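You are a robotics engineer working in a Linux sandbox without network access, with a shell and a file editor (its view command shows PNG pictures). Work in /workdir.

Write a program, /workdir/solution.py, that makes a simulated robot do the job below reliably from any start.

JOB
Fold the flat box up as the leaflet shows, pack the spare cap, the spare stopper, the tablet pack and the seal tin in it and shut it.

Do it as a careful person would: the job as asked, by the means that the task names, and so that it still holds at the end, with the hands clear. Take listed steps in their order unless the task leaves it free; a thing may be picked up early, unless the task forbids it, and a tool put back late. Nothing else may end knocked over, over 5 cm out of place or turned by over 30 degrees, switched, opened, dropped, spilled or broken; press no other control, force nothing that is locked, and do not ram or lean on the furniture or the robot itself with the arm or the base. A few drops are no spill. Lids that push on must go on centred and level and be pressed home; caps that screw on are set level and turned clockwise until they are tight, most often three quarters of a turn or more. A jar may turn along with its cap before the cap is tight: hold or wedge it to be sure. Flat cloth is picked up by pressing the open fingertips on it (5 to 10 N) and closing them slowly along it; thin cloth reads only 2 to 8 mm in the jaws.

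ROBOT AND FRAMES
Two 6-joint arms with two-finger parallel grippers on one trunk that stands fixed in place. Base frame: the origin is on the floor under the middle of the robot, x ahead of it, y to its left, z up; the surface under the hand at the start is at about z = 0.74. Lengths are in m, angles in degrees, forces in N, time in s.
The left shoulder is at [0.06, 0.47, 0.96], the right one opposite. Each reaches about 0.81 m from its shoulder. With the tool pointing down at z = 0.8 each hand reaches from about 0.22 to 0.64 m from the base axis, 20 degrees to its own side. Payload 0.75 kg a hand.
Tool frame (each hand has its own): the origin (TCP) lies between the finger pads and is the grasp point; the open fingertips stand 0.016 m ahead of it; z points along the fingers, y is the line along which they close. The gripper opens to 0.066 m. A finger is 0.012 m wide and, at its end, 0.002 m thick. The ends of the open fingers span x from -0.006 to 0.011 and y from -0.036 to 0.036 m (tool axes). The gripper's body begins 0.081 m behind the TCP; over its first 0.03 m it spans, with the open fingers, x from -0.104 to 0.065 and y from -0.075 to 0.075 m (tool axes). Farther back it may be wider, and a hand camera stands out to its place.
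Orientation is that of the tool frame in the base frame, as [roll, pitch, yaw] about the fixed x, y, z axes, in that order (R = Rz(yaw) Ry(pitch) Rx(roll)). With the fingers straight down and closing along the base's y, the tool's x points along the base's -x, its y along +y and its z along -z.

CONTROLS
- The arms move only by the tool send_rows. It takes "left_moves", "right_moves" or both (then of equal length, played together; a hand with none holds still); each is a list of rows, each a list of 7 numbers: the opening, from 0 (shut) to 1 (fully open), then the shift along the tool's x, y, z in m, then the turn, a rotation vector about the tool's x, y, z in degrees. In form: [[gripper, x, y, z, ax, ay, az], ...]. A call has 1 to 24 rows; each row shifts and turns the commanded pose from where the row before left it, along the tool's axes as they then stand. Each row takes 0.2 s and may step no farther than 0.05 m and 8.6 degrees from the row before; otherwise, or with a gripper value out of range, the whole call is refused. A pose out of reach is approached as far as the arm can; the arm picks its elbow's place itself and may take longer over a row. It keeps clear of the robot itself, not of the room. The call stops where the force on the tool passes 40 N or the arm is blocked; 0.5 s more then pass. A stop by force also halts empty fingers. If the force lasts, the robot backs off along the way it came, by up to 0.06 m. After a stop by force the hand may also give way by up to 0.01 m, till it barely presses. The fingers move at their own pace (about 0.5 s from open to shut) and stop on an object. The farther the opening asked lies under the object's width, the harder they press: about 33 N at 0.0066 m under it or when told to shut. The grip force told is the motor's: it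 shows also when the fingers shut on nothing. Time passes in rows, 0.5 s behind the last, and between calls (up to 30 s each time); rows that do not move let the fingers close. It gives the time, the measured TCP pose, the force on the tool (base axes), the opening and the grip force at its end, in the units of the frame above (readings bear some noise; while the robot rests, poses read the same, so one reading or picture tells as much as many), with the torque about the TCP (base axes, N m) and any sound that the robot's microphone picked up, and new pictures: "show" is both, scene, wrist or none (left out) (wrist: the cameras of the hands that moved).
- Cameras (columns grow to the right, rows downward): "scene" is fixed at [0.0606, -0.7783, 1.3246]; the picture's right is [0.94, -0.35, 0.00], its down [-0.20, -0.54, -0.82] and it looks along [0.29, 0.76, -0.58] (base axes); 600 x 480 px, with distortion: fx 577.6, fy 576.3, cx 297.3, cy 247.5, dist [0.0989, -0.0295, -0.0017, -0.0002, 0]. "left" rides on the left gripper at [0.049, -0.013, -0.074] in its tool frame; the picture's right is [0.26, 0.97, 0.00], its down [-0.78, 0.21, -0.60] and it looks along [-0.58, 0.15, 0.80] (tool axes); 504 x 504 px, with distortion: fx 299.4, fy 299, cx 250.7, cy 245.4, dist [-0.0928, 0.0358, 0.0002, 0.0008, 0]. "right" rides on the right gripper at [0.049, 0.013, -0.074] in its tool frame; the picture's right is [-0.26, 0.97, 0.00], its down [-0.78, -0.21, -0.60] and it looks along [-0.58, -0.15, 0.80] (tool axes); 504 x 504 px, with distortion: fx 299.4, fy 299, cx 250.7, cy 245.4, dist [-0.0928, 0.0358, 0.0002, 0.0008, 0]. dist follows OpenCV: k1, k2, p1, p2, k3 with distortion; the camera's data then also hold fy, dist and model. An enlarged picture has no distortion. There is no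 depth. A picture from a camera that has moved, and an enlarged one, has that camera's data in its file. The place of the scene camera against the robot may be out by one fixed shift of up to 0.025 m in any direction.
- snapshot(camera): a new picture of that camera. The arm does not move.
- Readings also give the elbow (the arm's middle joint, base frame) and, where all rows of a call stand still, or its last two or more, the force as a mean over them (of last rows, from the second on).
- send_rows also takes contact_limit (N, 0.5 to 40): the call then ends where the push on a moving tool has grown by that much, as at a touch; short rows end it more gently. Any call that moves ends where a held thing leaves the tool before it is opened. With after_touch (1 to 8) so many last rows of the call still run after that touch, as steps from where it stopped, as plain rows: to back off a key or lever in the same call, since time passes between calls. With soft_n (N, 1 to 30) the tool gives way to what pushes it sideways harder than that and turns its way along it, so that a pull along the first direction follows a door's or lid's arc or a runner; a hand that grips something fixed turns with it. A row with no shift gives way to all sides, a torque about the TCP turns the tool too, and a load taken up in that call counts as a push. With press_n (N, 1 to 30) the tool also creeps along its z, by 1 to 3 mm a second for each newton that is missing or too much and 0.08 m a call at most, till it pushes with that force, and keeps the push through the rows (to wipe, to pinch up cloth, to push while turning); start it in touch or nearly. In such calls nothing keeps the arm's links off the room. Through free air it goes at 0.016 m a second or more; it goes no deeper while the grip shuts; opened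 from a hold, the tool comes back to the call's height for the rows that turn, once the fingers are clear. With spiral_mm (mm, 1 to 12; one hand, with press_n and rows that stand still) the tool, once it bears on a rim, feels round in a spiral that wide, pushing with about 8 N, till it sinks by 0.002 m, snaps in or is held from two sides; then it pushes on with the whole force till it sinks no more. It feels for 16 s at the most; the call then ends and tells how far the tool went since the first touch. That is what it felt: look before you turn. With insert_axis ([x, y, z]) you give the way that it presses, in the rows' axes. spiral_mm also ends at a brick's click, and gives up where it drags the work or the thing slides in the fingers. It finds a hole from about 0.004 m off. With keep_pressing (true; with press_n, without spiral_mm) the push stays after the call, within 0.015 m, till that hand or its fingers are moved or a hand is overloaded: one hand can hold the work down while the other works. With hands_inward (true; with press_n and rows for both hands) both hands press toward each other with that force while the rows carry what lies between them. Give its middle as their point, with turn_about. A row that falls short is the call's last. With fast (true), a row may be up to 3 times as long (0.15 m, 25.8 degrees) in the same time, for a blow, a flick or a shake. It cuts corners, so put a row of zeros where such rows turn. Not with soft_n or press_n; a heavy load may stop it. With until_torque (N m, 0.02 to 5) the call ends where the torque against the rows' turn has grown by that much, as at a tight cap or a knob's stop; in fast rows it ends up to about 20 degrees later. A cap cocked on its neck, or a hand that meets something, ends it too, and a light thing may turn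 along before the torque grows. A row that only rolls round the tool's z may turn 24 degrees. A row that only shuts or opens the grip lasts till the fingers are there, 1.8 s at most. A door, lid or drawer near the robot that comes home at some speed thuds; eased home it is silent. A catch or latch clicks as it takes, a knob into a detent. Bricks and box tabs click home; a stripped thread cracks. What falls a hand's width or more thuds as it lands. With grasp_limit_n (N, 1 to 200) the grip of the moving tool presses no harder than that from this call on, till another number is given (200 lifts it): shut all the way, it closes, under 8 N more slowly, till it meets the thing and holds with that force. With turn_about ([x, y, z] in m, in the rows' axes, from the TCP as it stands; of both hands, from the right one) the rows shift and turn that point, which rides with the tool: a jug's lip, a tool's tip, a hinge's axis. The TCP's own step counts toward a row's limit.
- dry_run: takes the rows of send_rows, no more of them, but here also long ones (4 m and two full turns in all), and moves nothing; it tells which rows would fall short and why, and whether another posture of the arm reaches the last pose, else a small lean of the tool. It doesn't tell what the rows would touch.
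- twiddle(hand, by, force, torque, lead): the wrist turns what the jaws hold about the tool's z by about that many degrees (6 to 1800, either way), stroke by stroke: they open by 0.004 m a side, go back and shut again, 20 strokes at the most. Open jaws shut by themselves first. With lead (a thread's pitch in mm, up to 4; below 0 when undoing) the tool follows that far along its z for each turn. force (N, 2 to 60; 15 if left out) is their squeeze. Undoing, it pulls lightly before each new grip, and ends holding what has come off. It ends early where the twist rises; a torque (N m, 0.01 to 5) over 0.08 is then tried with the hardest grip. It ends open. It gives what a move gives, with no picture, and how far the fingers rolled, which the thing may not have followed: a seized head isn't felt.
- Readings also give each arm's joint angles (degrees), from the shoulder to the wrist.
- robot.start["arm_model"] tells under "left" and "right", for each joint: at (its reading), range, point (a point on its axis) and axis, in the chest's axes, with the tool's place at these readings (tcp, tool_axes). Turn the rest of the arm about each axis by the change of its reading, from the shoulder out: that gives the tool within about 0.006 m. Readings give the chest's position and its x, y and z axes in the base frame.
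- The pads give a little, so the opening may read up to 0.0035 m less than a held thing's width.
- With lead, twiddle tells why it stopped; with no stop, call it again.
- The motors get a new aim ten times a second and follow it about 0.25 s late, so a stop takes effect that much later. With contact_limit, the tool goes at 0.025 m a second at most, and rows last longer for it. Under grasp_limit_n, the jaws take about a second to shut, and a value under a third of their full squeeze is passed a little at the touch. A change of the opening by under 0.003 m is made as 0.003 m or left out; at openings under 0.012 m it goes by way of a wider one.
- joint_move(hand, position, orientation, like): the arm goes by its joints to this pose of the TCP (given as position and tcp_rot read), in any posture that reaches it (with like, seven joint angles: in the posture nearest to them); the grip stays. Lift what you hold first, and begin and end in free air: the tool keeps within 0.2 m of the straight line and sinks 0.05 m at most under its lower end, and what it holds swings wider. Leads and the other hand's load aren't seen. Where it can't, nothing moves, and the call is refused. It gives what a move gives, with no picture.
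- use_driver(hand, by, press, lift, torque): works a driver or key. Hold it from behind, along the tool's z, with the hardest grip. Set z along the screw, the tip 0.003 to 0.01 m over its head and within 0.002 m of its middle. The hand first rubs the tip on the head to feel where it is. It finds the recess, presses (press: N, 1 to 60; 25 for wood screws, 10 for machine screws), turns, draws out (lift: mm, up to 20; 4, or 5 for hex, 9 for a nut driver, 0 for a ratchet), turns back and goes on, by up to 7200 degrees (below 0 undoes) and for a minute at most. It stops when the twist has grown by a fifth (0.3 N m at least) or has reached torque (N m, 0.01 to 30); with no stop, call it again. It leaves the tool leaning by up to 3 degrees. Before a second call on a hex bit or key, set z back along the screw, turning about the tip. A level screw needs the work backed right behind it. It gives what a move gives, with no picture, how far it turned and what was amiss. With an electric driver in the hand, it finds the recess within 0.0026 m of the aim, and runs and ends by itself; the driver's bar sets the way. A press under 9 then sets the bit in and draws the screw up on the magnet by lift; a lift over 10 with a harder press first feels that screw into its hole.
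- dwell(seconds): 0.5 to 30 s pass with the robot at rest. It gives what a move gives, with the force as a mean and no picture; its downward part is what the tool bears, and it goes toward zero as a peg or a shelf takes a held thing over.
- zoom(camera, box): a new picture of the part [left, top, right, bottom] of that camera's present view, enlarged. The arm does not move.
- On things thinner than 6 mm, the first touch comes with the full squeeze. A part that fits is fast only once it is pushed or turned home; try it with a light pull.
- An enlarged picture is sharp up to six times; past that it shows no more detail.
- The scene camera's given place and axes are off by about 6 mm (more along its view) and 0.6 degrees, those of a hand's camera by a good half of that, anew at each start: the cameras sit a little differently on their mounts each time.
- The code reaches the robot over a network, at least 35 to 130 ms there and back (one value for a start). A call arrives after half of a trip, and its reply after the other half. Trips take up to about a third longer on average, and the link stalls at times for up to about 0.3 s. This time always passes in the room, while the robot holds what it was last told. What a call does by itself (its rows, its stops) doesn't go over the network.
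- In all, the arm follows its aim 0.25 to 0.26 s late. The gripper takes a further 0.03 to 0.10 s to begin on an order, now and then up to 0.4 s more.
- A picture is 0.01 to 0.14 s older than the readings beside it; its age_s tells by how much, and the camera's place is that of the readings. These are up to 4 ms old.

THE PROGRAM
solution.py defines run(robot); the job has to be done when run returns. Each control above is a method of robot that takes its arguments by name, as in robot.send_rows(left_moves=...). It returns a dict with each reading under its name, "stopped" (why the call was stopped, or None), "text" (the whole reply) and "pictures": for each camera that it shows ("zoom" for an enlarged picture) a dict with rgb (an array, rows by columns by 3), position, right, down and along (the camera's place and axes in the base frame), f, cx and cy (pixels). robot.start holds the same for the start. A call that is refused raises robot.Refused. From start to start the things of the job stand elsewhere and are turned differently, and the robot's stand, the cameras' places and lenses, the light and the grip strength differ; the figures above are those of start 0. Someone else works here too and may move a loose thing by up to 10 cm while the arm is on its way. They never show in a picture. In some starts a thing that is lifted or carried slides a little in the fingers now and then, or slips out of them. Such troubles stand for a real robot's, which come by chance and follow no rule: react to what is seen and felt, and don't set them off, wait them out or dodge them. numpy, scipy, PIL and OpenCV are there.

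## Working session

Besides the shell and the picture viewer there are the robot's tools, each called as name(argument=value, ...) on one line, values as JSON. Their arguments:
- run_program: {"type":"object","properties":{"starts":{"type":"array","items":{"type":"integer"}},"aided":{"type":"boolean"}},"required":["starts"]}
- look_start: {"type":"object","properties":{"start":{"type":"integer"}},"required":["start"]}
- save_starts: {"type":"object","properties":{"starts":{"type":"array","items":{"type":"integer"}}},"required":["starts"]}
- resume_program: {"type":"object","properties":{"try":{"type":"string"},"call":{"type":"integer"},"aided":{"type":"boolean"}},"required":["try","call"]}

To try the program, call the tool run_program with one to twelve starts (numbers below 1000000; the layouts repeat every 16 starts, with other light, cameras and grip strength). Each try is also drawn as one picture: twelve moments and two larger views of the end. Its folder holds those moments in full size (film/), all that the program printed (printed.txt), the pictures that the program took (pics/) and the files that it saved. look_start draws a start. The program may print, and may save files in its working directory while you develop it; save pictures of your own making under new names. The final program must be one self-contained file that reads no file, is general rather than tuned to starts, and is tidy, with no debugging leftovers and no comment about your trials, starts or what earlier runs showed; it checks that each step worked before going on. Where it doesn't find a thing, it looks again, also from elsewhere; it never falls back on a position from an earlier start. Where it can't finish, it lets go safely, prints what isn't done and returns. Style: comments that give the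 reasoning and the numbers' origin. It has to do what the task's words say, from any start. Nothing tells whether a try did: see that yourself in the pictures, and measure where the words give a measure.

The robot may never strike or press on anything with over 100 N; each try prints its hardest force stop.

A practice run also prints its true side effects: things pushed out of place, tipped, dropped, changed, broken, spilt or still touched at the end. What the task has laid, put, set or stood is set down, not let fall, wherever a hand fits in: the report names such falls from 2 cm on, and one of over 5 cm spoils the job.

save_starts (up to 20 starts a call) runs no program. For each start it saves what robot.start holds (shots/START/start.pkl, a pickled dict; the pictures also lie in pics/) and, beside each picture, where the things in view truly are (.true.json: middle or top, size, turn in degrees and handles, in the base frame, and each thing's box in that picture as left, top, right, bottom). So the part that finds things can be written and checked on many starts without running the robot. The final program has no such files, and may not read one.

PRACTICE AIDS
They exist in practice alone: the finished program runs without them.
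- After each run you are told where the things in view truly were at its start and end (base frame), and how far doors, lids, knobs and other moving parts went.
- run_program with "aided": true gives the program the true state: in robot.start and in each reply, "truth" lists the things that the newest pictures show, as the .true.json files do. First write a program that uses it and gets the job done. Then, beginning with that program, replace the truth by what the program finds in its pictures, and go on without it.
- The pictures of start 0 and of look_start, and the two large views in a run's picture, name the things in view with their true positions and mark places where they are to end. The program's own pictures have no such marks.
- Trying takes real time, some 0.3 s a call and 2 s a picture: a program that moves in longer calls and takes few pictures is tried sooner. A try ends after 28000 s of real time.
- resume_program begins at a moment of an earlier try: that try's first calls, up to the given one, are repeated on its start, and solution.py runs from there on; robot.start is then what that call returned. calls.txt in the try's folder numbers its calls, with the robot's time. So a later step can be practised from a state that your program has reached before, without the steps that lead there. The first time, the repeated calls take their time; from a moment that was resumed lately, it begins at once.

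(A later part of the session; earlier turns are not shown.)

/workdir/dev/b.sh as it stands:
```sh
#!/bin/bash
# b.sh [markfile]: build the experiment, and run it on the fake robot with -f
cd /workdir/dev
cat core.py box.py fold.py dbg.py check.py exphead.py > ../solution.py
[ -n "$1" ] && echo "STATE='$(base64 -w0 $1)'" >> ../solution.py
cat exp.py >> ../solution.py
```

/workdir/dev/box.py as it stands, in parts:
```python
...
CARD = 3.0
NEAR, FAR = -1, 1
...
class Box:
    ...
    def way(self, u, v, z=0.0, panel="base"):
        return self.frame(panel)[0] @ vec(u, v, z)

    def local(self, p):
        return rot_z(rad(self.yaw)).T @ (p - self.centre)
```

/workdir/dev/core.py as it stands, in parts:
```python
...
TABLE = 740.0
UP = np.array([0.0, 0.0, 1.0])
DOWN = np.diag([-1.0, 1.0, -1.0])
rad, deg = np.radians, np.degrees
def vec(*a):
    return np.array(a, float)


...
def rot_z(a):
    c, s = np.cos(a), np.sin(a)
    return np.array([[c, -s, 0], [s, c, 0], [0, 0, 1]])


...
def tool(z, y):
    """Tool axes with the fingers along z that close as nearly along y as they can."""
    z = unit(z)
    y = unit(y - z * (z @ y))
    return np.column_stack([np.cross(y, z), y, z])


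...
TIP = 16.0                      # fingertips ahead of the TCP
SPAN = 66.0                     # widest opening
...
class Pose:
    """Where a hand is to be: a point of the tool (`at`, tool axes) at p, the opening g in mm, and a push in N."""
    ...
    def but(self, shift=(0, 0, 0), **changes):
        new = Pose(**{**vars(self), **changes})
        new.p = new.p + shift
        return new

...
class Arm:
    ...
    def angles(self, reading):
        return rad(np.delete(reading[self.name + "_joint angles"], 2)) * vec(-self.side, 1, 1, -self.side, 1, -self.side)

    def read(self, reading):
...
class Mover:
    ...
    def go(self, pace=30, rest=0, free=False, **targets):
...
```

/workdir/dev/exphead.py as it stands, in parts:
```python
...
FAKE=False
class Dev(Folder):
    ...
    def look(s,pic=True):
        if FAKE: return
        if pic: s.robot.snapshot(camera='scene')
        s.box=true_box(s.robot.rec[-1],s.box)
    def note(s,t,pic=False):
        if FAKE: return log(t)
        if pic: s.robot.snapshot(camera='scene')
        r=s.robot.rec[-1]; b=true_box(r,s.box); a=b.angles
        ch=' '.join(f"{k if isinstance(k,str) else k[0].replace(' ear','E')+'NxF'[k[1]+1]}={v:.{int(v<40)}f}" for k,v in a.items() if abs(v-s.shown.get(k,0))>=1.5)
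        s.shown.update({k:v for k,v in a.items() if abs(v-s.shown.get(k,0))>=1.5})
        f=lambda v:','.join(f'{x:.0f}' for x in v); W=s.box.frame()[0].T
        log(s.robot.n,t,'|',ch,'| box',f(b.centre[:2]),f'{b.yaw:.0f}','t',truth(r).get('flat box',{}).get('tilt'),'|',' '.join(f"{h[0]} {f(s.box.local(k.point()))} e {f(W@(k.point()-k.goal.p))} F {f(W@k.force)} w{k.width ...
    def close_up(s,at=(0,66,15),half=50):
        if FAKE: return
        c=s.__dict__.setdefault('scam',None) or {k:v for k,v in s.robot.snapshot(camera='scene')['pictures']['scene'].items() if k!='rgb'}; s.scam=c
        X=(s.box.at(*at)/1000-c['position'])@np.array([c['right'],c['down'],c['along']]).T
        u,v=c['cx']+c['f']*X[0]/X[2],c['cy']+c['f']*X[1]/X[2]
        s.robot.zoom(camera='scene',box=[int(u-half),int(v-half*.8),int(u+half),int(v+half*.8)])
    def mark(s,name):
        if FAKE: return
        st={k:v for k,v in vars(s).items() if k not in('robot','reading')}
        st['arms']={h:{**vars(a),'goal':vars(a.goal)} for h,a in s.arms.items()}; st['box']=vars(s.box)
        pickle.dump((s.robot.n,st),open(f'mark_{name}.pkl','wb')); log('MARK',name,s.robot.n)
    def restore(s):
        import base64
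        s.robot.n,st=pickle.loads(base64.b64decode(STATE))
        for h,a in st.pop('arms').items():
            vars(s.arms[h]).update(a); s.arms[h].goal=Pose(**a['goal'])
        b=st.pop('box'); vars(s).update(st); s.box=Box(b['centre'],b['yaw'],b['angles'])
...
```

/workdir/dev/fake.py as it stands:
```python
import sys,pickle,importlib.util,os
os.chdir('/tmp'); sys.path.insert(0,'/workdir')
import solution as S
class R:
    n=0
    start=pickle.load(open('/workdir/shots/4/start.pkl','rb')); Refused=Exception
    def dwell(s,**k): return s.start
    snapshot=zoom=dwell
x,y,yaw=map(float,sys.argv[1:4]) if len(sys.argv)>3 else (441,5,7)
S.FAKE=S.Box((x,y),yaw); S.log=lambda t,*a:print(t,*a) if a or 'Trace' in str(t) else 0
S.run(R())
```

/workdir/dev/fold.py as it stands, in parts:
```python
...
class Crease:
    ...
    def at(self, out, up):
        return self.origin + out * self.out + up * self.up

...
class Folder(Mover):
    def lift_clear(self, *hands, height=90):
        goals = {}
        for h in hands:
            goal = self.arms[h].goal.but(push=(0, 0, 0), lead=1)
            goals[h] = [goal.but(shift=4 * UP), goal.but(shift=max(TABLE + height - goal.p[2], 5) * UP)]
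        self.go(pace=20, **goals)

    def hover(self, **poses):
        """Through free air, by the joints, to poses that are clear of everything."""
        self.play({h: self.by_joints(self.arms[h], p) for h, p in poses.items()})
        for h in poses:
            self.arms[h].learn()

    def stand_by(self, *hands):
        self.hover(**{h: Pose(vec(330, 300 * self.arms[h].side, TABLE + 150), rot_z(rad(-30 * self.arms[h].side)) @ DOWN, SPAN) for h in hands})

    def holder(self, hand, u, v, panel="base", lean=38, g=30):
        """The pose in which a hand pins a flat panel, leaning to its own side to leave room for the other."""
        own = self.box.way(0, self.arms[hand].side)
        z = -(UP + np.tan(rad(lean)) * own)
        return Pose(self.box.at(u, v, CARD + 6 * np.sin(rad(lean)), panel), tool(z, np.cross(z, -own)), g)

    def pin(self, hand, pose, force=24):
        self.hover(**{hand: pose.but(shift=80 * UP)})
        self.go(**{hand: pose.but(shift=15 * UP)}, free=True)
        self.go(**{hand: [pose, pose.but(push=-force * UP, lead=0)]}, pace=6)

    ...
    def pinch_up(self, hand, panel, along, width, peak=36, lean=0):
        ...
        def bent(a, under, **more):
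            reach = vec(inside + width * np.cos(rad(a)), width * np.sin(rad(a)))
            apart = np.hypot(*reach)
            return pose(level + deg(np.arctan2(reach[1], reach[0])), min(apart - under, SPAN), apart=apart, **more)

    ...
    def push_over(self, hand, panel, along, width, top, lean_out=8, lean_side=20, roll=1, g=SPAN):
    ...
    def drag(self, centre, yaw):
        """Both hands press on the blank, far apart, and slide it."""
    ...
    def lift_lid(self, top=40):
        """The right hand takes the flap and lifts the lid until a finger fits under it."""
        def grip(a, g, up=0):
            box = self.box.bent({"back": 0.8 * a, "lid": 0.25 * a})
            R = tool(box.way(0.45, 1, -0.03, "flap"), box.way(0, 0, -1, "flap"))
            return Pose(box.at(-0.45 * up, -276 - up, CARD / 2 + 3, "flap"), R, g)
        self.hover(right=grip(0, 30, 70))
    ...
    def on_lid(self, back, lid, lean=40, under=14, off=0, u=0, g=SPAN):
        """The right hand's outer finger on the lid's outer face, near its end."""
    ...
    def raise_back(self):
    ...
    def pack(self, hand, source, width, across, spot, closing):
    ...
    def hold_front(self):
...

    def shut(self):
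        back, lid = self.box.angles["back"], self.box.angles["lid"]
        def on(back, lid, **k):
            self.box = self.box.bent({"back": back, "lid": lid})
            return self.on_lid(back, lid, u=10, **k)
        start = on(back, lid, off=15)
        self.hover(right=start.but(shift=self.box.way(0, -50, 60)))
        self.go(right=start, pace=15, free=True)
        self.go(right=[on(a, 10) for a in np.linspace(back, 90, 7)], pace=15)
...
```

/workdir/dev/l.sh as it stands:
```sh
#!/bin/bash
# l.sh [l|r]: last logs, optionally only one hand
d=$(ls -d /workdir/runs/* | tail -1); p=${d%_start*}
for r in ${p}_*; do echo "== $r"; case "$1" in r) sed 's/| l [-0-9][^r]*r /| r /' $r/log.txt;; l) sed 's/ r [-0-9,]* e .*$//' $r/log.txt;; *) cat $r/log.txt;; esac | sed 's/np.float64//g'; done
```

resume_program(try="044_start4", call=317, aided=true)

```text
start 4: the program ran to its end; ended at 791 s after 29 calls; force stops 0; side effects: none; picture: runs/045_start4/film.png
truly, at the start (base frame, m): flat box middle [0.441, 0.005, 0.741], turned -173.0 degrees; spare cap middle [0.39, 0.353, 0.752], turned 129.0 degrees; flat box inside top [0.442, 0.003, 0.743], turned -173.0 degrees; spare stopper middle [0.501, 0.221, 0.753], turned 144.0 degrees; tablet pack middle [0.339, -0.312, 0.75], turned -94.0 degrees; seal tin middle [0.435, -0.375, 0.749], turned -31.0 degrees; flat box wall top middle [0.426, 0.125, 0.741], turned to -0.0 degrees (shut 90.0, open 0.0); flat box inner wall middle [0.423, 0.149, 0.741], turned to 0.0 degrees (shut 90.0, open 0.0); flat box front wall middle [0.429, 0.1, 0.741], turned to -0.0 degrees (shut 90.0, open 0.0); flat box right front ear middle [0.317, 0.088, 0.741], turned to -0.0 degrees (shut 90.0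, open 0.0); flat box right back ear middle [0.341, -0.103, 0.741], turned to 0.0 degrees (shut 90.0, open 0.0); flat box left front ear middle [0.541, 0.116, 0.741], turned to -0.0 degrees (shut 90.0, open 0.0); flat box right side middle [0.329, -0.009, 0.741], turned to 0.0 degrees (shut 90.0, open 0.0); flat box right lid wing middle [0.363, -0.195, 0.741], turned to 0.0 degrees (shut 90.0, open 0.0); flat box back wall middle [0.453, -0.09, 0.741], turned to -0.0 degrees (shut 90.0, open 0.0); flat box left side middle [0.554, 0.019, 0.741], turned to 0.0 degrees (shut 90.0, open 0.0)
truly, at the end (base frame, m): flat box middle [0.385, 0.014, 0.741], turned 179.0 degrees; spare cap middle [0.35, 0.04, 0.755], turned 100.0 degrees; spare stopper middle [0.424, 0.041, 0.756], turned 98.0 degrees; tablet pack middle [0.381, -0.36, 0.75], turned -94.0 degrees; flat box lid middle [0.384, -0.068, 0.842], turned to 53.7 degrees (shut 90.0, open 0.0); flat box wall top middle [0.386, 0.085, 0.785], turned to 81.6 degrees (shut 90.0, open 0.0); flat box right front ear middle [0.322, 0.086, 0.763], turned to 89.5 degrees (shut 90.0, open 0.0); flat box right lid wing middle [0.298, -0.05, 0.84], turned to 94.3 degrees (shut 90.0, open 0.0); flat box front wall middle [0.386, 0.088, 0.763], turned to 89.4 degrees (shut 90.0, open 0.0); flat box inner wall middle [0.386, 0.081, 0.764], turned to 97.3 degrees (shut 90.0, open 0.0); flat box lid flap middle [0.384, -0.033, 0.901], turned to 99.0 degrees (shut 90.0, open 0.0); flat box back wall middle [0.384, -0.074, 0.759], turned to 52.3 degrees (shut 90.0, open 0.0); flat box right back ear middle [0.317, -0.057, 0.763], turned to 87.6 degrees (shut 90.0, open 0.0); flat box left lid wing middle [0.468, -0.053, 0.84],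 turned to 100.5 degrees (shut 90.0, open 0.0); flat box left back ear middle [0.451, -0.06, 0.763], turned to 86.4 degrees (shut 90.0, open 0.0); flat box right side middle [0.294, 0.015, 0.763], turned to 89.4 degrees (shut 90.0, open 0.0)
truly, parts that move: flat box wall top turns from 90 (shut) to 0 (open) degrees: -0 at the start, -0 to 83.2 on the way, 81.6 at the end; flat box inner wall turns from 90 (shut) to 0 (open) degrees: 0 at the start, 0 to 97.6 on the way, 97.3 at the end; flat box front wall turns from 90 (shut) to 0 (open) degrees: -0 at the start, -0 to 89.9 on the way, 89.4 at the end; flat box right front ear turns from 90 (shut) to 0 (open) degrees: -0 at the start, -0 to 89.5 on the way, 89.5 at the end; flat box right back ear turns from 90 (shut) to 0 (open) degrees: 0 at the start, 0 to 90.1 on the way, 87.6 at the end; flat box left front ear turns from 90 (shut) to 0 (open) degrees: -0 at the start, -0 to -0 on the way, -0 at the end; flat box right side turns from 90 (shut) to 0 (open) degrees: 0 at the start, 0 to 89.4 on the way, 89.4 at the end; flat box right lid wing turns from 90 (shut) to 0 (open) degrees: 0 at the start, 0 to 94.4 on the way, 94.3 at the end
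```

```bash
cd /workdir/dev; ./l.sh
```

```text
== /workdir/runs/045_start4
318 start |  | box 387,25 -1 t 0 | l 38,30,79 e 0,0,-2 F 0,-0,-4 w47 r -0,-355,202 e 1,-0,2 F 1,1,-1 w64
322 holding | inner=98 | box 387,23 -1 t 0 | l -41,69,32 e 2,-2,-1 F 1,-4,6 w8 r 0,-355,202 e 1,-0,2 F 1,1,-1 w64
325 up | back=91 lid=8.8 backEN=90 | box 387,23 -1 t 0 | l -41,69,32 e 2,-2,-1 F 2,-3,4 w8 r 10,-56,168 e 0,-2,1 F -7,-8,0 w64
326 30 | lid=27.8 | box 387,23 -1 t 1 | l -41,69,32 e 2,-2,-1 F 1,-3,6 w8 r 13,-13,153 e 3,-2,2 F -5,-7,2 w35
328 45 | lid=35.6 flap=102 backEN=88 backEF=90 | box 387,23 -1 t 0 | l -41,69,32 e 2,-2,-1 F 2,-3,6 w8 r 12,2,146 e 2,-2,5 F -6,-9,4 w22
331 left off |  | box 387,24 -1 t 0 | l -41,199,95 e 2,-2,2 F 3,-7,-5 w19 r 12,6,147 e 2,2,6 F -2,-4,2 w17
MARK ajar 331
332 60 | lid=59 flap=99 | box 387,17 -1 t 0 | l -41,199,95 e 2,-1,2 F 1,-6,-4 w19 r 10,33,111 e 0,0,4 F -7,-9,2 w0
333 70 | lid=68 | box 387,17 -1 t 0 | l -42,199,95 e 1,-1,2 F 2,-7,-4 w19 r 10,42,92 e 0,0,4 F -8,-10,1 w0
334 74 | lid=72 | box 387,17 -1 t 0 | l -42,200,95 e 1,-1,2 F 2,-6,-3 w19 r 10,45,84 e 0,1,4 F -9,-11,2 w0
335 78 | lid=76 | box 387,17 -1 t 0 | l -42,200,95 e 1,-1,2 F 3,-5,-4 w19 r 11,47,77 e 1,1,5 F -7,-12,2 w0
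336 82 | lid=80 | box 387,17 -1 t 0 | l -42,200,95 e 1,-1,2 F 2,-5,-4 w19 r 11,49,68 e 1,1,5 F -9,-13,2 w0
337 86 | lid=83 | box 387,17 -1 t 0 | l -42,200,95 e 1,-1,2 F 1,-3,-3 w19 r 10,50,60 e 0,0,5 F -8,-12,2 w0
338 90 | lid=86 | box 387,17 -1 t 0 | l -42,200,95 e 1,-1,2 F 2,-4,-4 w19 r 11,53,53 e 1,4,7 F 2,1,3 w0
MARK down 339
340 6 | backEF=85 | box 387,17 -1 t 0 | l -42,200,95 e 1,-1,2 F 1,-4,-3 w19 r 10,51,51 e -0,1,5 F 1,1,3 w0
341 12 | lid=92 | box 386,15 -1 t 0 | l -42,200,95 e 1,-1,2 F 1,-4,-4 w19 r 7,46,39 e -3,-4,-7 F -1,-2,5 w0
342 20 |  | box 386,14 -1 t 0 | l -42,200,95 e 1,-1,2 F 1,-4,-4 w19 r 7,45,39 e -3,-5,-7 F -3,-2,15 w0
343 eased | lid=88 | box 385,14 -1 t 0 | l -42,200,95 e 1,-1,2 F 1,-3,-4 w19 r 7,47,50 e -3,-3,-11 F 0,1,-5 w0
346 end | back=52 lid=54 backEF=86 | box 385,14 -1 t 0 | l -60,274,150 e 2,0,0 F 1,-1,-6 w64 r -49,-325,152 e 3,1,2 F 7,5,0 w66
```

```bash
cd /workdir/dev
ls ../runs/00[0-5]*/pics/*zoom*.png 2>/dev/null | head -40; ls /tmp/*.png | head -40
```

```text
../runs/002_start13/pics/001_zoom.png
../runs/002_start13/pics/002_zoom.png
../runs/002_start13/pics/003_zoom.png
../runs/002_start13/pics/004_zoom.png
../runs/002_start13/pics/005_zoom.png
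../runs/002_start13/pics/006_zoom.png
../runs/004_start4/pics/002_zoom.png
../runs/004_start4/pics/003_zoom.png
../runs/004_start4/pics/004_zoom.png
../runs/004_start4/pics/005_zoom.png
../runs/004_start4/pics/006_zoom.png
../runs/004_start4/pics/007_zoom.png
../runs/004_start4/pics/010_zoom.png
../runs/004_start4/pics/012_zoom.png
../runs/004_start4/pics/014_zoom.png
../runs/004_start4/pics/017_zoom.png
../runs/004_start4/pics/019_zoom.png
../runs/004_start4/pics/021_zoom.png
/tmp/a.png
/tmp/f_006_start10_left.png
/tmp/f_006_start10_right.png
/tmp/f_006_start4_left.png
/tmp/f_006_start4_right.png
/tmp/leaf.png
/tmp/m.png
/tmp/m0.png
/tmp/m1.png
/tmp/m2.png
/tmp/m3.png
```

View /tmp/leaf.png

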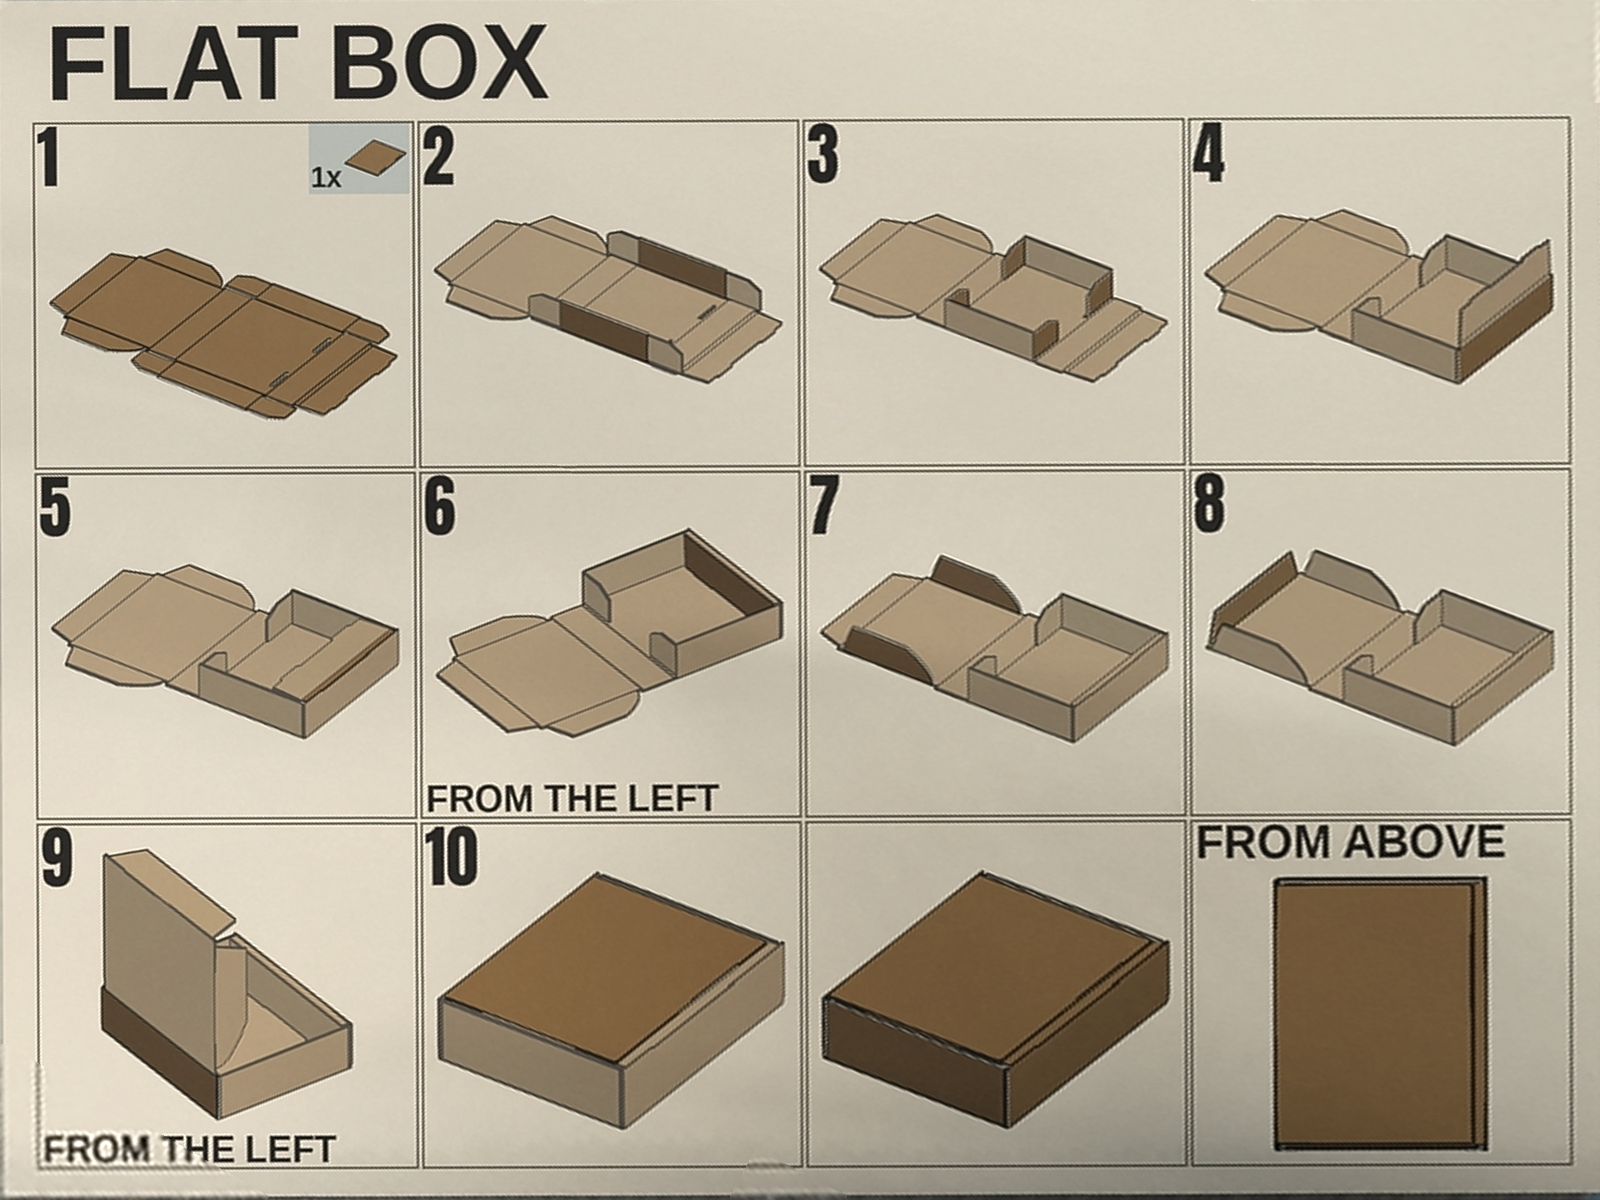

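```bash
cd /workdir/dev; python - <<'E'
s=open('fold.py').read()
i=s.index("    def shut(self):")
s=s[:i]+'''    def over_corner(self, back, lid, push=0):
        """The open right hand over the lid's crease: one fingertip on the lid, the other behind the back wall."""
        self.box = box = self.box.bent({"back": back, "lid": lid})
        upper = box.local(box.at(0, -177, 0, "lid"))
        lean = np.interp(back + lid, (72, 152), (52, 34))
        if back + lid > 152:
            lower = vec(0, -76, 37)
            upper = min((box.local(box.at(0, -117 - s, 0, "lid")) for s in np.arange(55, 70, 0.25)), key=lambda p: abs(np.linalg.norm(p - lower) - SPAN))
            lean = deg(np.arctan2(*(upper - lower)[:0:-1]))
        R = tool(-box.way(0, -np.tan(rad(lean)), 1), box.way(0, 1))
        return Pose(box.at(*upper), R, SPAN, (0, SPAN / 2, TIP), box.way(0, push))

    def on_flap(self, lid, flap, push=0, off=0, radius=20):
        box = self.box.bent({"back": 90, "lid": lid, "flap": flap})
        R = tool(-box.way(0, np.tan(rad(55)), 1), box.way(0, -1))
        return Pose(box.at(0, -254.9 - radius, -off, "flap"), R, 0, push=push * box.way(0, 0, 1, "flap") * vec(1, 1, 0))

    def shut(self):
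        back, lid = self.box.angles["back"], self.box.angles["lid"]
        def on(back, lid, **k):
            self.box = self.box.bent({"back": back, "lid": lid})
            return self.on_lid(back, lid, u=10, **k)
        start = on(back, lid, off=15)
        self.hover(right=start.but(shift=self.box.way(0, -50, 60)))
        self.go(right=start, pace=15, free=True)
        self.go(right=[on(a, 10) for a in np.linspace(back, 90, 7)], pace=15)
        self.go(right=[on(91, a) for a in np.linspace(10, 36, 3)], pace=12)
        self.robot.dwell(seconds=3)
        self.note("creased")
        self.go(right=[on(b, a) for b, a in np.linspace((91, 36), (45, 15), 7)], pace=20)
        self.look(False)
        self.note("relaxed")
        self.mark("creased")
        self.shut2()

    def shut2(self):
        back, lid, flap = (self.box.angles[k] for k in ("back", "lid", "flap"))
        start = self.over_corner(back, lid)
        self.go(right=[self.arms["right"].goal.but(shift=self.box.way(0, -70, -10)), start.but(shift=self.box.way(0, -20))], pace=20)
        self.go(right=[self.over_corner(b, a, 2) for b, a in np.linspace((back, lid), (91, 32), 7)], pace=8)
        self.note("32")
        held = self.arms["left"].goal.but(push=(0, 0, 0), lead=1)
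        self.go(left=held, pace=50)
        self.grip("left", 18)
        self.go(left=[held.but(g=18, shift=self.box.way(*w)) for w in ((0, 2, 21), (0, 60, 26), (0, 130, 60))], pace=15)
        self.note("left off")
        self.go(right=[self.over_corner(90, a) for a in np.linspace(32, 62, 5)], pace=6)
        self.note("62")
        self.hover(left=self.on_flap(62, flap, off=40))
        self.go(left=self.on_flap(62, flap, off=8), pace=10, free=True)
        self.note("near", True)
        self.mark("ajar")
        self.shut3(flap)

    def shut3(self, flap):
        for lid, bend, push in ((62, flap, 0), (62, flap + 15, 7), (62, 95, 9), (64, 110, 10), (70, 110, 10), (75, 108, 10), (79, 105, 10)):
            self.go(left=self.on_flap(lid, bend, push), right=self.over_corner(90, lid, 0.8 * push), pace=4)
            self.note((lid, bend))
        self.go(left=self.on_flap(79, 90, off=15), right=self.over_corner(90, 80), pace=6)
        self.note("in")
        self.close_up((0, 40, 40), 70)
        press = Pose(self.box.at(0, 45, 46), self.arms["left"].goal.R, 0)
        self.go(left=[press.but(shift=self.box.way(0, 35, 50)), press.but(shift=40 * UP)], pace=12)
        for up, f in ((22, 0), (12, 4), (0, 5), (0, 10)):
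            self.go(left=press.but(shift=up * UP, push=-f * UP), pace=4)
            self.note((up, f))
        self.lift_clear("right", height=140)
        self.note("right off")
        self.go(left=press.but(shift=30 * UP), pace=6)
        self.note("eased")
        self.robot.dwell(seconds=20)
        self.note("later")
'''
s=s.replace("box.way(0.45, 1, -0.03, \"flap\")","box.way(0.2, 1, 0, \"flap\")").replace("box.at(-0.45 * up, -276 - up, CARD / 2 + 3","box.at(-0.2 * up, -274 - up, CARD / 2")
open('fold.py','w').write(s)
E
cat > exp.py <<'E'
ITEMS={'spare cap':(390,353,129),'spare stopper':(481,420,143),'tablet pack':(329,-440,-94),'seal tin':(435,-375,0)}
def main(robot):
    m=Dev(robot)
    if not FAKE: m.restore()
    else: m.box=m.box.bent({**{(k,s):88 for k in('side','front ear','back ear') for s in(NEAR,FAR)},'front':90,'top':90,'inner':90,('wing',NEAR):95,('wing',FAR):95}); m.stand_by('left','right')
    m.look(); m.note('start')
    m.pinch_up('right','flap',0,34.1,peak=30); m.look(False); m.note('pinched'); m.stand_by('right')
    m.pin('left',m.holder('left',0,-168,lean=38))
    m.push_over('right','flap',0,34.1,108,lean_out=20,lean_side=0,roll=-1,g=36); m.look(False); m.note('over')
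    m.lift_clear('left')
    m.hover(left=m.holder('left',0,-8,lean=20).but(shift=80*UP),right=m.holder('right',0,-185,lean=20).but(shift=80*UP))
    m.drag((385,15),0); m.look(False); m.note('dragged')
    m.pin('left',m.holder('left',0,-5,lean=28),14)
    m.lift_lid(); m.look(False)
    if FAKE: m.box=m.box.bent({'back':15})
    m.raise_back()
    m.lift_clear('left')
    if FAKE: m.box=m.box.bent({'back':44})
    m.stand_by('left'); m.look(False); m.note('end',True); m.mark('back')
    for n,h,w,spot,cl in(('seal tin','right',50,(38,-26),(1,0)),('spare cap','left',50,(-36,28),(1,0)),('spare stopper','left',39,(38,30),(1,0))):
        x,y,a=ITEMS[n]
        m.pack(h,vec(x,y,TABLE+7),w,rot_z(rad(a))[:,1] if 'pack' in n else None,spot,m.box.way(*cl))
        if 'tin' in n: m.hover(right=Pose(vec(380,-330,TABLE+200),DOWN,66))
    m.note('packed',True); m.mark('packed')
    m.hold_front(); m.shut(); m.stand_by('left','right'); m.note('end',True)
E
./b.sh; python fake.py 374 85 1 | cut -c1-200; ./b.sh ../runs/040_start4/mark_wings.pkl
```

```text
   CLEAR drag 476 l front:0(finger) l top:0(finger) l inner:0(finger) l ('front ear', -1):2(finger) l ('front ear', 1):8(finger)
```

```bash
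cd /workdir/dev; sed -i "s/'Trace' in str(t)/'File' in str(t)/" fake.py; ./b.sh; python fake.py 374 85 1 | cut -c1-200 | tail -8
```

```text
    ~~~~~~~^^^^^^^^^^^^^^^^^^^^^^^^^^^^^^^^^^^^^^^^^^^^^^^^^^^^^^^^^^^^^
  File "/workdir/solution.py", line 263, in go
    paths = {h: self.straight(self.arms[h], t if isinstance(t, list) else [t], pace) for h, t in targets.items()}
                ~~~~~~~~~~~~~^^^^^^^^^^^^^^^^^^^^^^^^^^^^^^^^^^^^^^^^^^^^^^^^^^^^^^^
  File "/workdir/solution.py", line 216, in straight
    raise Trouble(f"the {arm.name} arm does not reach {step.p.round()} {deg(q).round()}")
solution.Trouble: the right arm does not reach [ 385. -245.  780.] [ 29.  18. 127.  34.  18. 176.]
```

```bash
cd /workdir/dev; sed -i 's/R = tool(box.way(0.2, 1, 0, "flap"), box.way(0, 0, -1, "flap"))/R = tool(box.way(0, 1, -0.15, "flap"), box.way(0, 0, 1, "flap"))/; s/box.at(-0.2 \* up, -274 - up/box.at(0, -276 - up/' fold.py; ./b.sh; python fake.py 374 85 1 | cut -c1-200 | tail -22;  ./b.sh ../runs/040_start4/mark_wings.pkl
```

```text
   CLEAR drag 476 l front:0(finger) l top:0(finger) l inner:0(finger) l ('front ear', -1):2(finger) l ('front ear', 1):8(finger)
   CLEAR hold_front 687 l ('side', -1):5(finger)
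   CLEAR hold_front 689 l front:3(finger) l top:1(finger) l inner:4(finger) l ('side', -1):5(finger) l ('front ear', -1):8(finger)
   CLEAR shut 715 l front:3(finger) l top:1(finger) l inner:4(finger) l ('side', -1):5(finger) l ('front ear', -1):8(finger)
   CLEAR shut 716 l front:3(finger) l top:1(finger) l inner:4(finger) l ('side', -1):5(finger) l ('front ear', -1):8(finger)
   CLEAR shut 717 l front:3(finger) l top:1(finger) l inner:4(finger) l ('side', -1):5(finger) l ('front ear', -1):8(finger)
   CLEAR shut 718 l front:3(finger) l top:1(finger) l inner:4(finger) l ('side', -1):5(finger) l ('front ear', -1):8(finger) l ('wing', -1):9(rail)
   CLEAR shut 721 l front:3(finger) l top:1(finger) l inner:4(finger) l ('side', -1):5(finger) l ('front ear', -1):8(finger) r flap:6(finger)
   CLEAR shut2 730 l front:3(finger) l top:1(finger) l inner:4(finger) l ('side', -1):5(finger) l ('front ear', -1):8(finger)
   CLEAR shut2 731 l front:3(finger) l top:1(finger) l inner:4(finger) l ('side', -1):5(finger) l ('front ear', -1):8(finger) l ('wing', -1):9(rail)
   CLEAR shut2 734 l front:3(finger) l top:1(finger) l inner:4(finger) l ('side', -1):5(finger) l ('front ear', -1):8(finger) l ('wing', -1):9(rail)
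   CLEAR shut2 736 l ('wing', -1):9(rail)
   CLEAR shut2 740 left wrist:5
   CLEAR stand_by 371 left wrist:7
```

resume_program(try="040_start4", call=216, aided=true)

```text
start 4: the program ran to its end; ended at 793 s after 124 calls; force stops 0; side effects: none; picture: runs/046_start4/film.png
truly, at the start (base frame, m): flat box middle [0.441, 0.005, 0.741], turned -173.0 degrees; spare cap middle [0.39, 0.353, 0.752], turned 129.0 degrees; flat box inside top [0.442, 0.003, 0.743], turned -173.0 degrees; spare stopper middle [0.501, 0.221, 0.753], turned 144.0 degrees; tablet pack middle [0.339, -0.312, 0.75], turned -94.0 degrees; seal tin middle [0.435, -0.375, 0.749], turned -31.0 degrees; flat box wall top middle [0.426, 0.125, 0.741], turned to -0.0 degrees (shut 90.0, open 0.0); flat box inner wall middle [0.423, 0.149, 0.741], turned to 0.0 degrees (shut 90.0, open 0.0); flat box front wall middle [0.429, 0.1, 0.741], turned to -0.0 degrees (shut 90.0, open 0.0); flat box right front ear middle [0.317, 0.088, 0.741], turned to -0.0 degrees (shut 90.0, open 0.0); flat box right back ear middle [0.341, -0.103, 0.741], turned to 0.0 degrees (shut 90.0, open 0.0); flat box left front ear middle [0.541, 0.116, 0.741], turned to -0.0 degrees (shut 90.0, open 0.0); flat box right side middle [0.329, -0.009, 0.741], turned to 0.0 degrees (shut 90.0, open 0.0); flat box right lid wing middle [0.363, -0.195, 0.741], turned to 0.0 degrees (shut 90.0, open 0.0); flat box back wall middle [0.453, -0.09, 0.741], turned to -0.0 degrees (shut 90.0, open 0.0); flat box left side middle [0.554, 0.019, 0.741], turned to 0.0 degrees (shut 90.0, open 0.0)
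truly, at the end (base frame, m): flat box middle [0.386, 0.106, 0.741], turned 179.0 degrees; spare cap middle [0.37, 0.446, 0.752], turned 129.0 degrees; flat box inside top [0.386, 0.105, 0.743], turned 179.0 degrees; spare stopper middle [0.426, 0.134, 0.756], turned 98.0 degrees; tablet pack middle [0.329, -0.44, 0.75], turned -94.0 degrees; seal tin middle [0.423, 0.079, 0.752], turned 15.0 degrees; flat box right front ear middle [0.322, 0.179, 0.764], turned to 89.5 degrees (shut 90.0, open 0.0); flat box inner wall middle [0.387, 0.174, 0.764], turned to 97.3 degrees (shut 90.0, open 0.0); flat box lid flap middle [0.382, -0.094, 0.882], turned to 53.6 degrees (shut 90.0, open 0.0); flat box right side middle [0.294, 0.108, 0.763], turned to 88.8 degrees (shut 90.0, open 0.0); flat box lid middle [0.383, -0.051, 0.814], turned to 17.0 degrees (shut 90.0, open 0.0); flat box right lid wing middle [0.298, -0.04, 0.827], turned to 94.3 degrees (shut 90.0, open 0.0); flat box right back ear middle [0.317, 0.036, 0.763], turned to 87.3 degrees (shut 90.0, open 0.0); flat box left lid wing middle [0.467, -0.043, 0.827], turned to 100.6 degrees (shut 90.0, open 0.0); flat box back wall middle [0.384, 0.014, 0.753], turned to 30.6 degrees (shut 90.0, open 0.0)
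truly, parts that move: flat box wall top turns from 90 (shut) to 0 (open) degrees: -0 at the start, -0 to 83.2 on the way, 81.6 at the end; flat box inner wall turns from 90 (shut) to 0 (open) degrees: 0 at the start, 0 to 97.6 on the way, 97.3 at the end; flat box front wall turns from 90 (shut) to 0 (open) degrees: -0 at the start, -0 to 90.6 on the way, 89.4 at the end; flat box right front ear turns from 90 (shut) to 0 (open) degrees: -0 at the start, -0 to 90.1 on the way, 89.5 at the end; flat box right back ear turns from 90 (shut) to 0 (open) degrees: 0 at the start, 0 to 90.1 on the way, 87.3 at the end; flat box left front ear turns from 90 (shut) to 0 (open) degrees: -0 at the start, -0 to 89.6 on the way, 89.5 at the end; flat box right side turns from 90 (shut) to 0 (open) degrees: 0 at the start, 0 to 88.8 on the way, 88.8 at the end; flat box right lid wing turns from 90 (shut) to 0 (open) degrees: 0 at the start, 0 to 94.4 on the way, 94.3 at the end
```

```bash
cd /workdir/dev; ./l.sh | cut -c1-170
```

```text
== /workdir/runs/046_start4
217 start |  | box 374,85 1 t 0 | l -37,215,150 e 3,-0,0 F 7,-5,-3 w64 r 89,-197,90 e -0,1,0 F 5,3,-4 w66
224 ('squeezed', (-2.1), 1, 13.3) |  | box 374,84 1 t 0 | l -39,218,150 e 1,2,0 F 4,-3,-1 w64 r -1,-236,2 e -1,-2,-1 F 1,0,23 w59
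226 ('peak', 16.4) | flap=29.7 | box 374,84 1 t 0 | l -39,218,150 e 1,2,0 F 4,-2,0 w64 r -1,-231,2 e -1,0,-1 F -7,-14,27 w56
228 pinched | flap=11.0 | box 375,86 1 t 0 | l -40,217,150 e 1,2,0 F 3,-2,-1 w64 r -3,-237,71 e -2,0,-2 F -0,0,-6 w66
235 edge |  | box 374,86 1 t 0 | l -3,-167,4 e -3,1,-2 F -0,2,20 w29 r -1,-285,2 e -1,5,-0 F -8,-10,3 w37
236 60 | flap=54 | box 374,86 1 t 0 | l -3,-168,4 e -3,0,-3 F 2,2,21 w29 r 0,-272,23 e 0,1,0 F -2,-6,-6 w37
237 top | flap=106 | box 374,86 1 t 0 | l -3,-168,4 e -3,0,-2 F 2,1,22 w29 r 1,-247,25 e 1,2,1 F -5,-9,6 w36
238 held | flap=108 | box 374,86 1 t 0 | l -3,-168,4 e -3,0,-2 F 2,1,22 w29 r 1,-247,25 e 1,2,1 F -5,-9,6 w36
240 over | flap=61 | box 374,86 1 t 0 | l -2,-167,4 e -3,1,-2 F 1,-3,20 w29 r 2,-277,91 e 1,0,1 F 0,1,-5 w36
245 dragged |  | box 389,27 -1 t 0 | l 3,-3,3 e 3,5,-2 F -6,12,10 w29 r -2,-180,3 e -2,5,-2 F 3,7,8 w30
247 dragged |  | box 389,26 -1 t 0 | l -3,-18,88 e 0,1,-2 F -0,-0,-5 w29 r -0,-195,89 e 0,1,-1 F -0,-0,-6 w30
253 gripped | flap=68 | box 389,26 -1 t 0 | l -2,-3,3 e -2,2,-2 F -1,1,11 w29 r -0,-261,19 e -0,4,-1 F -5,-0,2 w2
254 lifted | back=32.1 lid=10.7 flap=66 | box 388,25 -1 t 0 | l -3,-4,3 e -3,1,-2 F -1,-1,11 w29 r -3,-205,137 e -3,3,-0 F -6,-5,-4 w2
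257 let go | back=11.2 lid=-0.3 flap=61 | box 388,25 -1 t 0 | l -3,-4,3 e -3,1,-2 F 0,-0,11 w29 r -0,-263,117 e -0,-2,2 F -0,-0,-6 w30
259 under |  | box 388,25 -1 t 0 | l -2,-3,3 e -3,1,-2 F -1,-1,11 w29 r -1,-245,17 e -1,2,-1 F -5,-3,4 w66
260 45 | back=44 lid=11.4 backEF=85 | box 388,25 -1 t 0 | l -2,-3,3 e -3,1,-2 F 0,-0,11 w29 r 0,-176,134 e 0,-3,-1 F 0,0,-7 w66
261 70 | back=68 backEF=88 | box 388,25 -1 t 0 | l -2,-3,3 e -3,1,-2 F 0,-0,11 w29 r -0,-113,165 e -0,-5,0 F -5,-6,1 w66
262 92 | back=91 backEN=90 backEF=90 | box 388,25 -1 t 0 | l -2,-3,3 e -3,1,-2 F -1,-2,11 w29 r -0,-48,167 e -0,-4,2 F -7,-9,0 w66
264 held | backEF=82 | box 388,25 -1 t 0 | l -2,-3,3 e -3,1,-2 F -1,-2,11 w29 r -0,-48,167 e -0,-4,2 F -7,-9,0 w66
269 end | back=44 lid=0.5 backEN=88 | box 389,25 -1 t 0 | l -62,275,150 e 1,1,0 F 6,-4,-1 w64 r -2,-239,155 e -1,-2,1 F 6,3,-4 w66
MARK back 269
273 gripped |  | box 389,25 -1 t 0 | l -63,275,150 e 0,1,0 F 5,-3,-1 w64 r 52,-399,6 e -1,0,-1 F -1,-0,4 w49
277 set |  | box 389,25 -1 t 0 | l -64,276,150 e -0,2,0 F 4,-2,-2 w64 r 38,-26,12 e -0,-0,1 F -3,-5,3 w49
284 gripped |  | box 389,25 -1 t 0 | l -7,328,5 e -2,-0,-2 F -0,-1,3 w0 r -1,-356,203 e 2,-1,3 F 4,1,-0 w64
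288 set |  | box 389,25 -1 t 0 | l -36,27,12 e 0,-1,1 F 0,-1,3 w0 r -1,-356,203 e 2,-1,3 F 3,1,-1 w64
294 gripped |  | box 389,25 -1 t 0 | l 85,395,5 e 0,-1,-2 F 0,-0,4 w38 r -1,-357,204 e 2,-2,4 F 2,1,-0 w64
298 set |  | box 389,25 -1 t 0 | l 40,29,14 e 2,-1,3 F 1,-2,3 w38 r -1,-357,204 e 2,-2,4 F 2,1,0 w64
301 packed | frontEF=90 | box 389,25 -1 t 0 | l 39,30,80 e 1,0,-1 F 0,-1,-6 w47 r -1,-356,204 e 2,-1,4 F 1,0,-1 w64
MARK packed 301
305 holding | inner=98 | box 389,23 0 t 0 | l -42,68,33 e 1,-3,0 F 2,-7,5 w8 r -1,-356,204 e 2,-1,4 F 0,-0,-0 w64
310 creased | back=91 lid=34.7 backEN=90 | box 389,23 -1 t 0 | l -42,69,33 e 1,-2,0 F 1,-3,6 w8 r 12,-3,147 e 2,-3,3 F -7,-10,1 w64
311 relaxed | back=45 lid=16.0 backEN=88 | box 388,23 -1 t 0 | l -41,71,33 e 1,-2,0 F 1,-3,6 w8 r 12,-164,140 e 1,2,2 F 9,6,-3 w64
MARK creased 311
313 32 | back=22.3 lid=51 flap=92 | box 400,38 1 t 0 | l -32,84,33 e 10,11,-0 F 0,7,12 w9 r 19,-60,99 e 19,-18,3 F -9,-25,14 w66
316 left off | back=33.4 lid=26.5 flap=74 | box 391,85 -1 t 0 | l -40,201,96 e 2,-2,3 F 3,-7,-4 w19 r -1,-37,100 e -1,5,4 F -4,-4,4 w64
317 62 | back=27.5 lid=24.8 flap=87 | box 397,125 -2 t 0 | l -40,201,95 e 2,-2,2 F 3,-6,-4 w19 r 3,-21,77 e 3,1,3 F -6,-8,4 w64
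320 near |  | box 397,125 -2 t 0 | l 2,70,105 e 2,1,-1 F -6,3,3 w0 r 4,-20,77 e 4,2,3 F -4,-5,4 w64
MARK ajar 320
321 (62, 61.2) |  | box 397,125 -2 t 0 | l 1,65,100 e 1,0,0 F -6,4,2 w0 r 4,-20,77 e 4,2,3 F -4,-5,3 w64
322 (62, 76.2) | flap=85 | box 394,135 -4 t 0 | l -7,52,98 e -7,-10,3 F -6,4,3 w0 r -7,-11,79 e -7,10,5 F -5,-5,3 w64
323 (62, 95) |  | box 393,138 -5 t 0 | l -12,41,97 e -12,-16,5 F -6,5,3 w0 r -10,-9,79 e -10,13,5 F -2,-5,2 w64
324 (64, 110) | back=30.0 | box 393,138 -5 t 0 | l -14,34,92 e -14,-19,7 F -6,4,3 w0 r -9,-5,82 e -9,15,9 F -7,-7,3 w64
325 (70, 110) | flap=90 | box 392,142 -5 t 0 | l -16,36,80 e -16,-21,8 F 1,-2,3 w0 r -9,-0,78 e -9,17,11 F -7,-8,2 w64
326 (75, 108) | lid=26.7 flap=94 | box 392,147 -5 t 0 | l -16,39,67 e -16,-20,7 F 1,-1,3 w0 r -10,4,74 e -10,18,12 F -7,-9,3 w64
327 (79, 105) | flap=98 | box 393,153 -6 t 0 | l -16,41,57 e -16,-20,6 F -1,-0,3 w0 r -10,6,69 e -10,19,12 F -7,-9,2 w64
328 in | back=25.3 lid=24.8 flap=96 | box 394,158 -3 t 0 | l 1,80,54 e 1,-1,0 F 6,-4,-7 w0 r -2,-7,61 e -2,6,4 F -9,-9,3 w64
331 (22, 0) |  | box 394,158 -3 t 0 | l -0,44,68 e -0,-1,-0 F -6,4,4 w0 r -1,-8,61 e -1,6,4 F -6,-7,3 w64
332 (12, 4) |  | box 394,158 -3 t 0 | l -1,45,53 e -1,0,-5 F -4,3,4 w0 r -1,-7,61 e -1,6,4 F -6,-6,3 w64
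333 (0, 5) |  | box 394,159 -3 t 0 | l -2,46,39 e -2,1,-7 F -5,3,4 w0 r -0,-7,61 e -0,6,4 F -6,-5,4 w64
334 (0, 10) |  | box 394,159 -3 t 0 | l -4,49,32 e -4,4,-14 F -5,3,3 w0 r -0,-8,61 e -0,5,4 F -5,-6,2 w64
335 right off | back=30.9 flap=64 | box 394,158 -3 t 0 | l -4,48,32 e -4,3,-14 F -3,2,4 w0 r -1,-12,141 e -1,1,1 F 0,1,-6 w64
336 eased |  | box 394,158 -3 t 0 | l 2,44,77 e 2,-1,1 F 7,-4,-6 w0 r -1,-12,142 e -1,1,2 F 0,1,-5 w64
337 later |  | box 394,158 -3 t 0 | l 2,44,77 e 2,-1,1 F 7,-4,-6 w0 r -1,-12,142 e -1,1,2 F 0,1,-5 w64
340 end | lid=17.0 flap=54 | box 386,106 -1 t 0 | l -60,275,152 e 3,-1,2 F 6,-4,-2 w66 r -49,-323,151 e 3,1,1 F 7,4,-2 w64
```

```bash
cd /workdir/dev; python - <<'E'
s=open('fold.py').read()
i=s.index("    def over_corner(self"); j=s.index("    def on_flap(self")
s=s[:i]+'''    def over_lid(self, back, lid, reach=None, push=0):
        """The open right hand's front fingertip on the lid, `reach` from its crease; or the other one behind the back wall too."""
        box = self.box.bent({"back": back, "lid": lid})
        on = lambda s: box.local(box.at(0, -117 - s, 0, "lid"))
        lean = np.interp(back + lid, (60, 152), (50, 34))
        if reach is None:
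            rear = vec(0, -77, 37)
            tip = min(map(on, np.arange(55, 72, 0.25)), key=lambda p: abs(np.linalg.norm(p - rear) - SPAN - 2))
            lean = deg(np.arctan2(*(tip - rear)[:0:-1]))
        else:
            face = vec(0, -np.sin(rad(lean - 22.6)), np.cos(rad(lean - 22.6)))
            tip = on(reach) if 90 - back - lid < lean - 22.6 else on(137.9) - (137.9 - reach) * face
        R = tool(-box.way(0, -np.tan(rad(lean)), 1), box.way(0, 1))
        if FAKE: self.box = box
        return Pose(box.at(*tip), R, SPAN, (0, SPAN / 2 + 2, TIP), box.way(0, push))

'''+s[j:]
i=s.index("    def shut(self):"); j=s.index("        self.hover(left=self.on_flap(62, flap, off=40))")
s=s[:i]+'''    def shut(self):
        back, lid, flap = (self.box.angles[k] for k in ("back", "lid", "flap"))
        start = self.over_lid(back, lid, 122)
        self.hover(right=start.but(shift=self.box.way(0, -70, 40)))
        self.go(right=start.but(shift=self.box.way(0, -15)), pace=15, free=True)
        self.go(right=[self.over_lid(a, 10, 122) for a in np.linspace(back, 90, 7)], pace=15)
        self.note("up")
        self.go(right=[self.over_lid(91, a, 122) for a in np.linspace(10, 36, 3)], pace=12)
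        self.note("36")
        held = self.arms["left"].goal.but(push=(0, 0, 0), lead=1)
        self.go(left=held, pace=50)
        self.grip("left", 18)
        self.go(left=[held.but(g=18, shift=self.box.way(*w)) for w in ((0, 2, 21), (0, 60, 26), (0, 130, 60))], pace=15)
        self.note("left off")
        for steps in (((42, 122), (48, 100)), ((54, 80), (58, 68)), ((62, None),)):
            self.go(right=[self.over_lid(90, *s) for s in steps], pace=6)
            self.note(steps[-1])
'''+s[j:]
s=s.replace("self.over_corner(90, lid, 0.8 * push)","self.over_lid(90, lid, push=0.8 * push)").replace("self.over_corner(90, 80)","self.over_lid(90, 80)")
open('fold.py','w').write(s)
E
cat > exp.py <<'E'
def main(robot):
    m=Dev(robot)
    if not FAKE: m.restore()
    else: m.box=m.box.bent({**{(k,s):88 for k in('side','front ear','back ear') for s in(NEAR,FAR)},'front':90,'top':90,'inner':90,('wing',NEAR):95,('wing',FAR):95,'flap':61,'back':44}); m.stand_by('left','right')
    m.look(); m.note('start')
    m.hold_front(); m.shut(); m.stand_by('left','right'); m.note('end',True)
E
./b.sh; python fake.py 389 25 -1 | sed 's/l front.*ear., -1):8(finger)//'| cut -c1-200 | tail -22;  ./b.sh ../runs/046_start4/mark_packed.pkl
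```

```text
   CLEAR hold_front 687 l ('side', -1):5(finger)
   CLEAR hold_front 689 
   CLEAR shut 716 
   CLEAR shut 717 
   CLEAR shut 718 
   CLEAR shut 720  l ('wing', -1):9(rail)
   CLEAR shut 723  l ('wing', -1):9(rail)
   CLEAR shut 725 l lid:11(rail) l ('wing', -1):8(rail)
   CLEAR shut 730 left wrist:4
   CLEAR stand_by 371 left wrist:6
```

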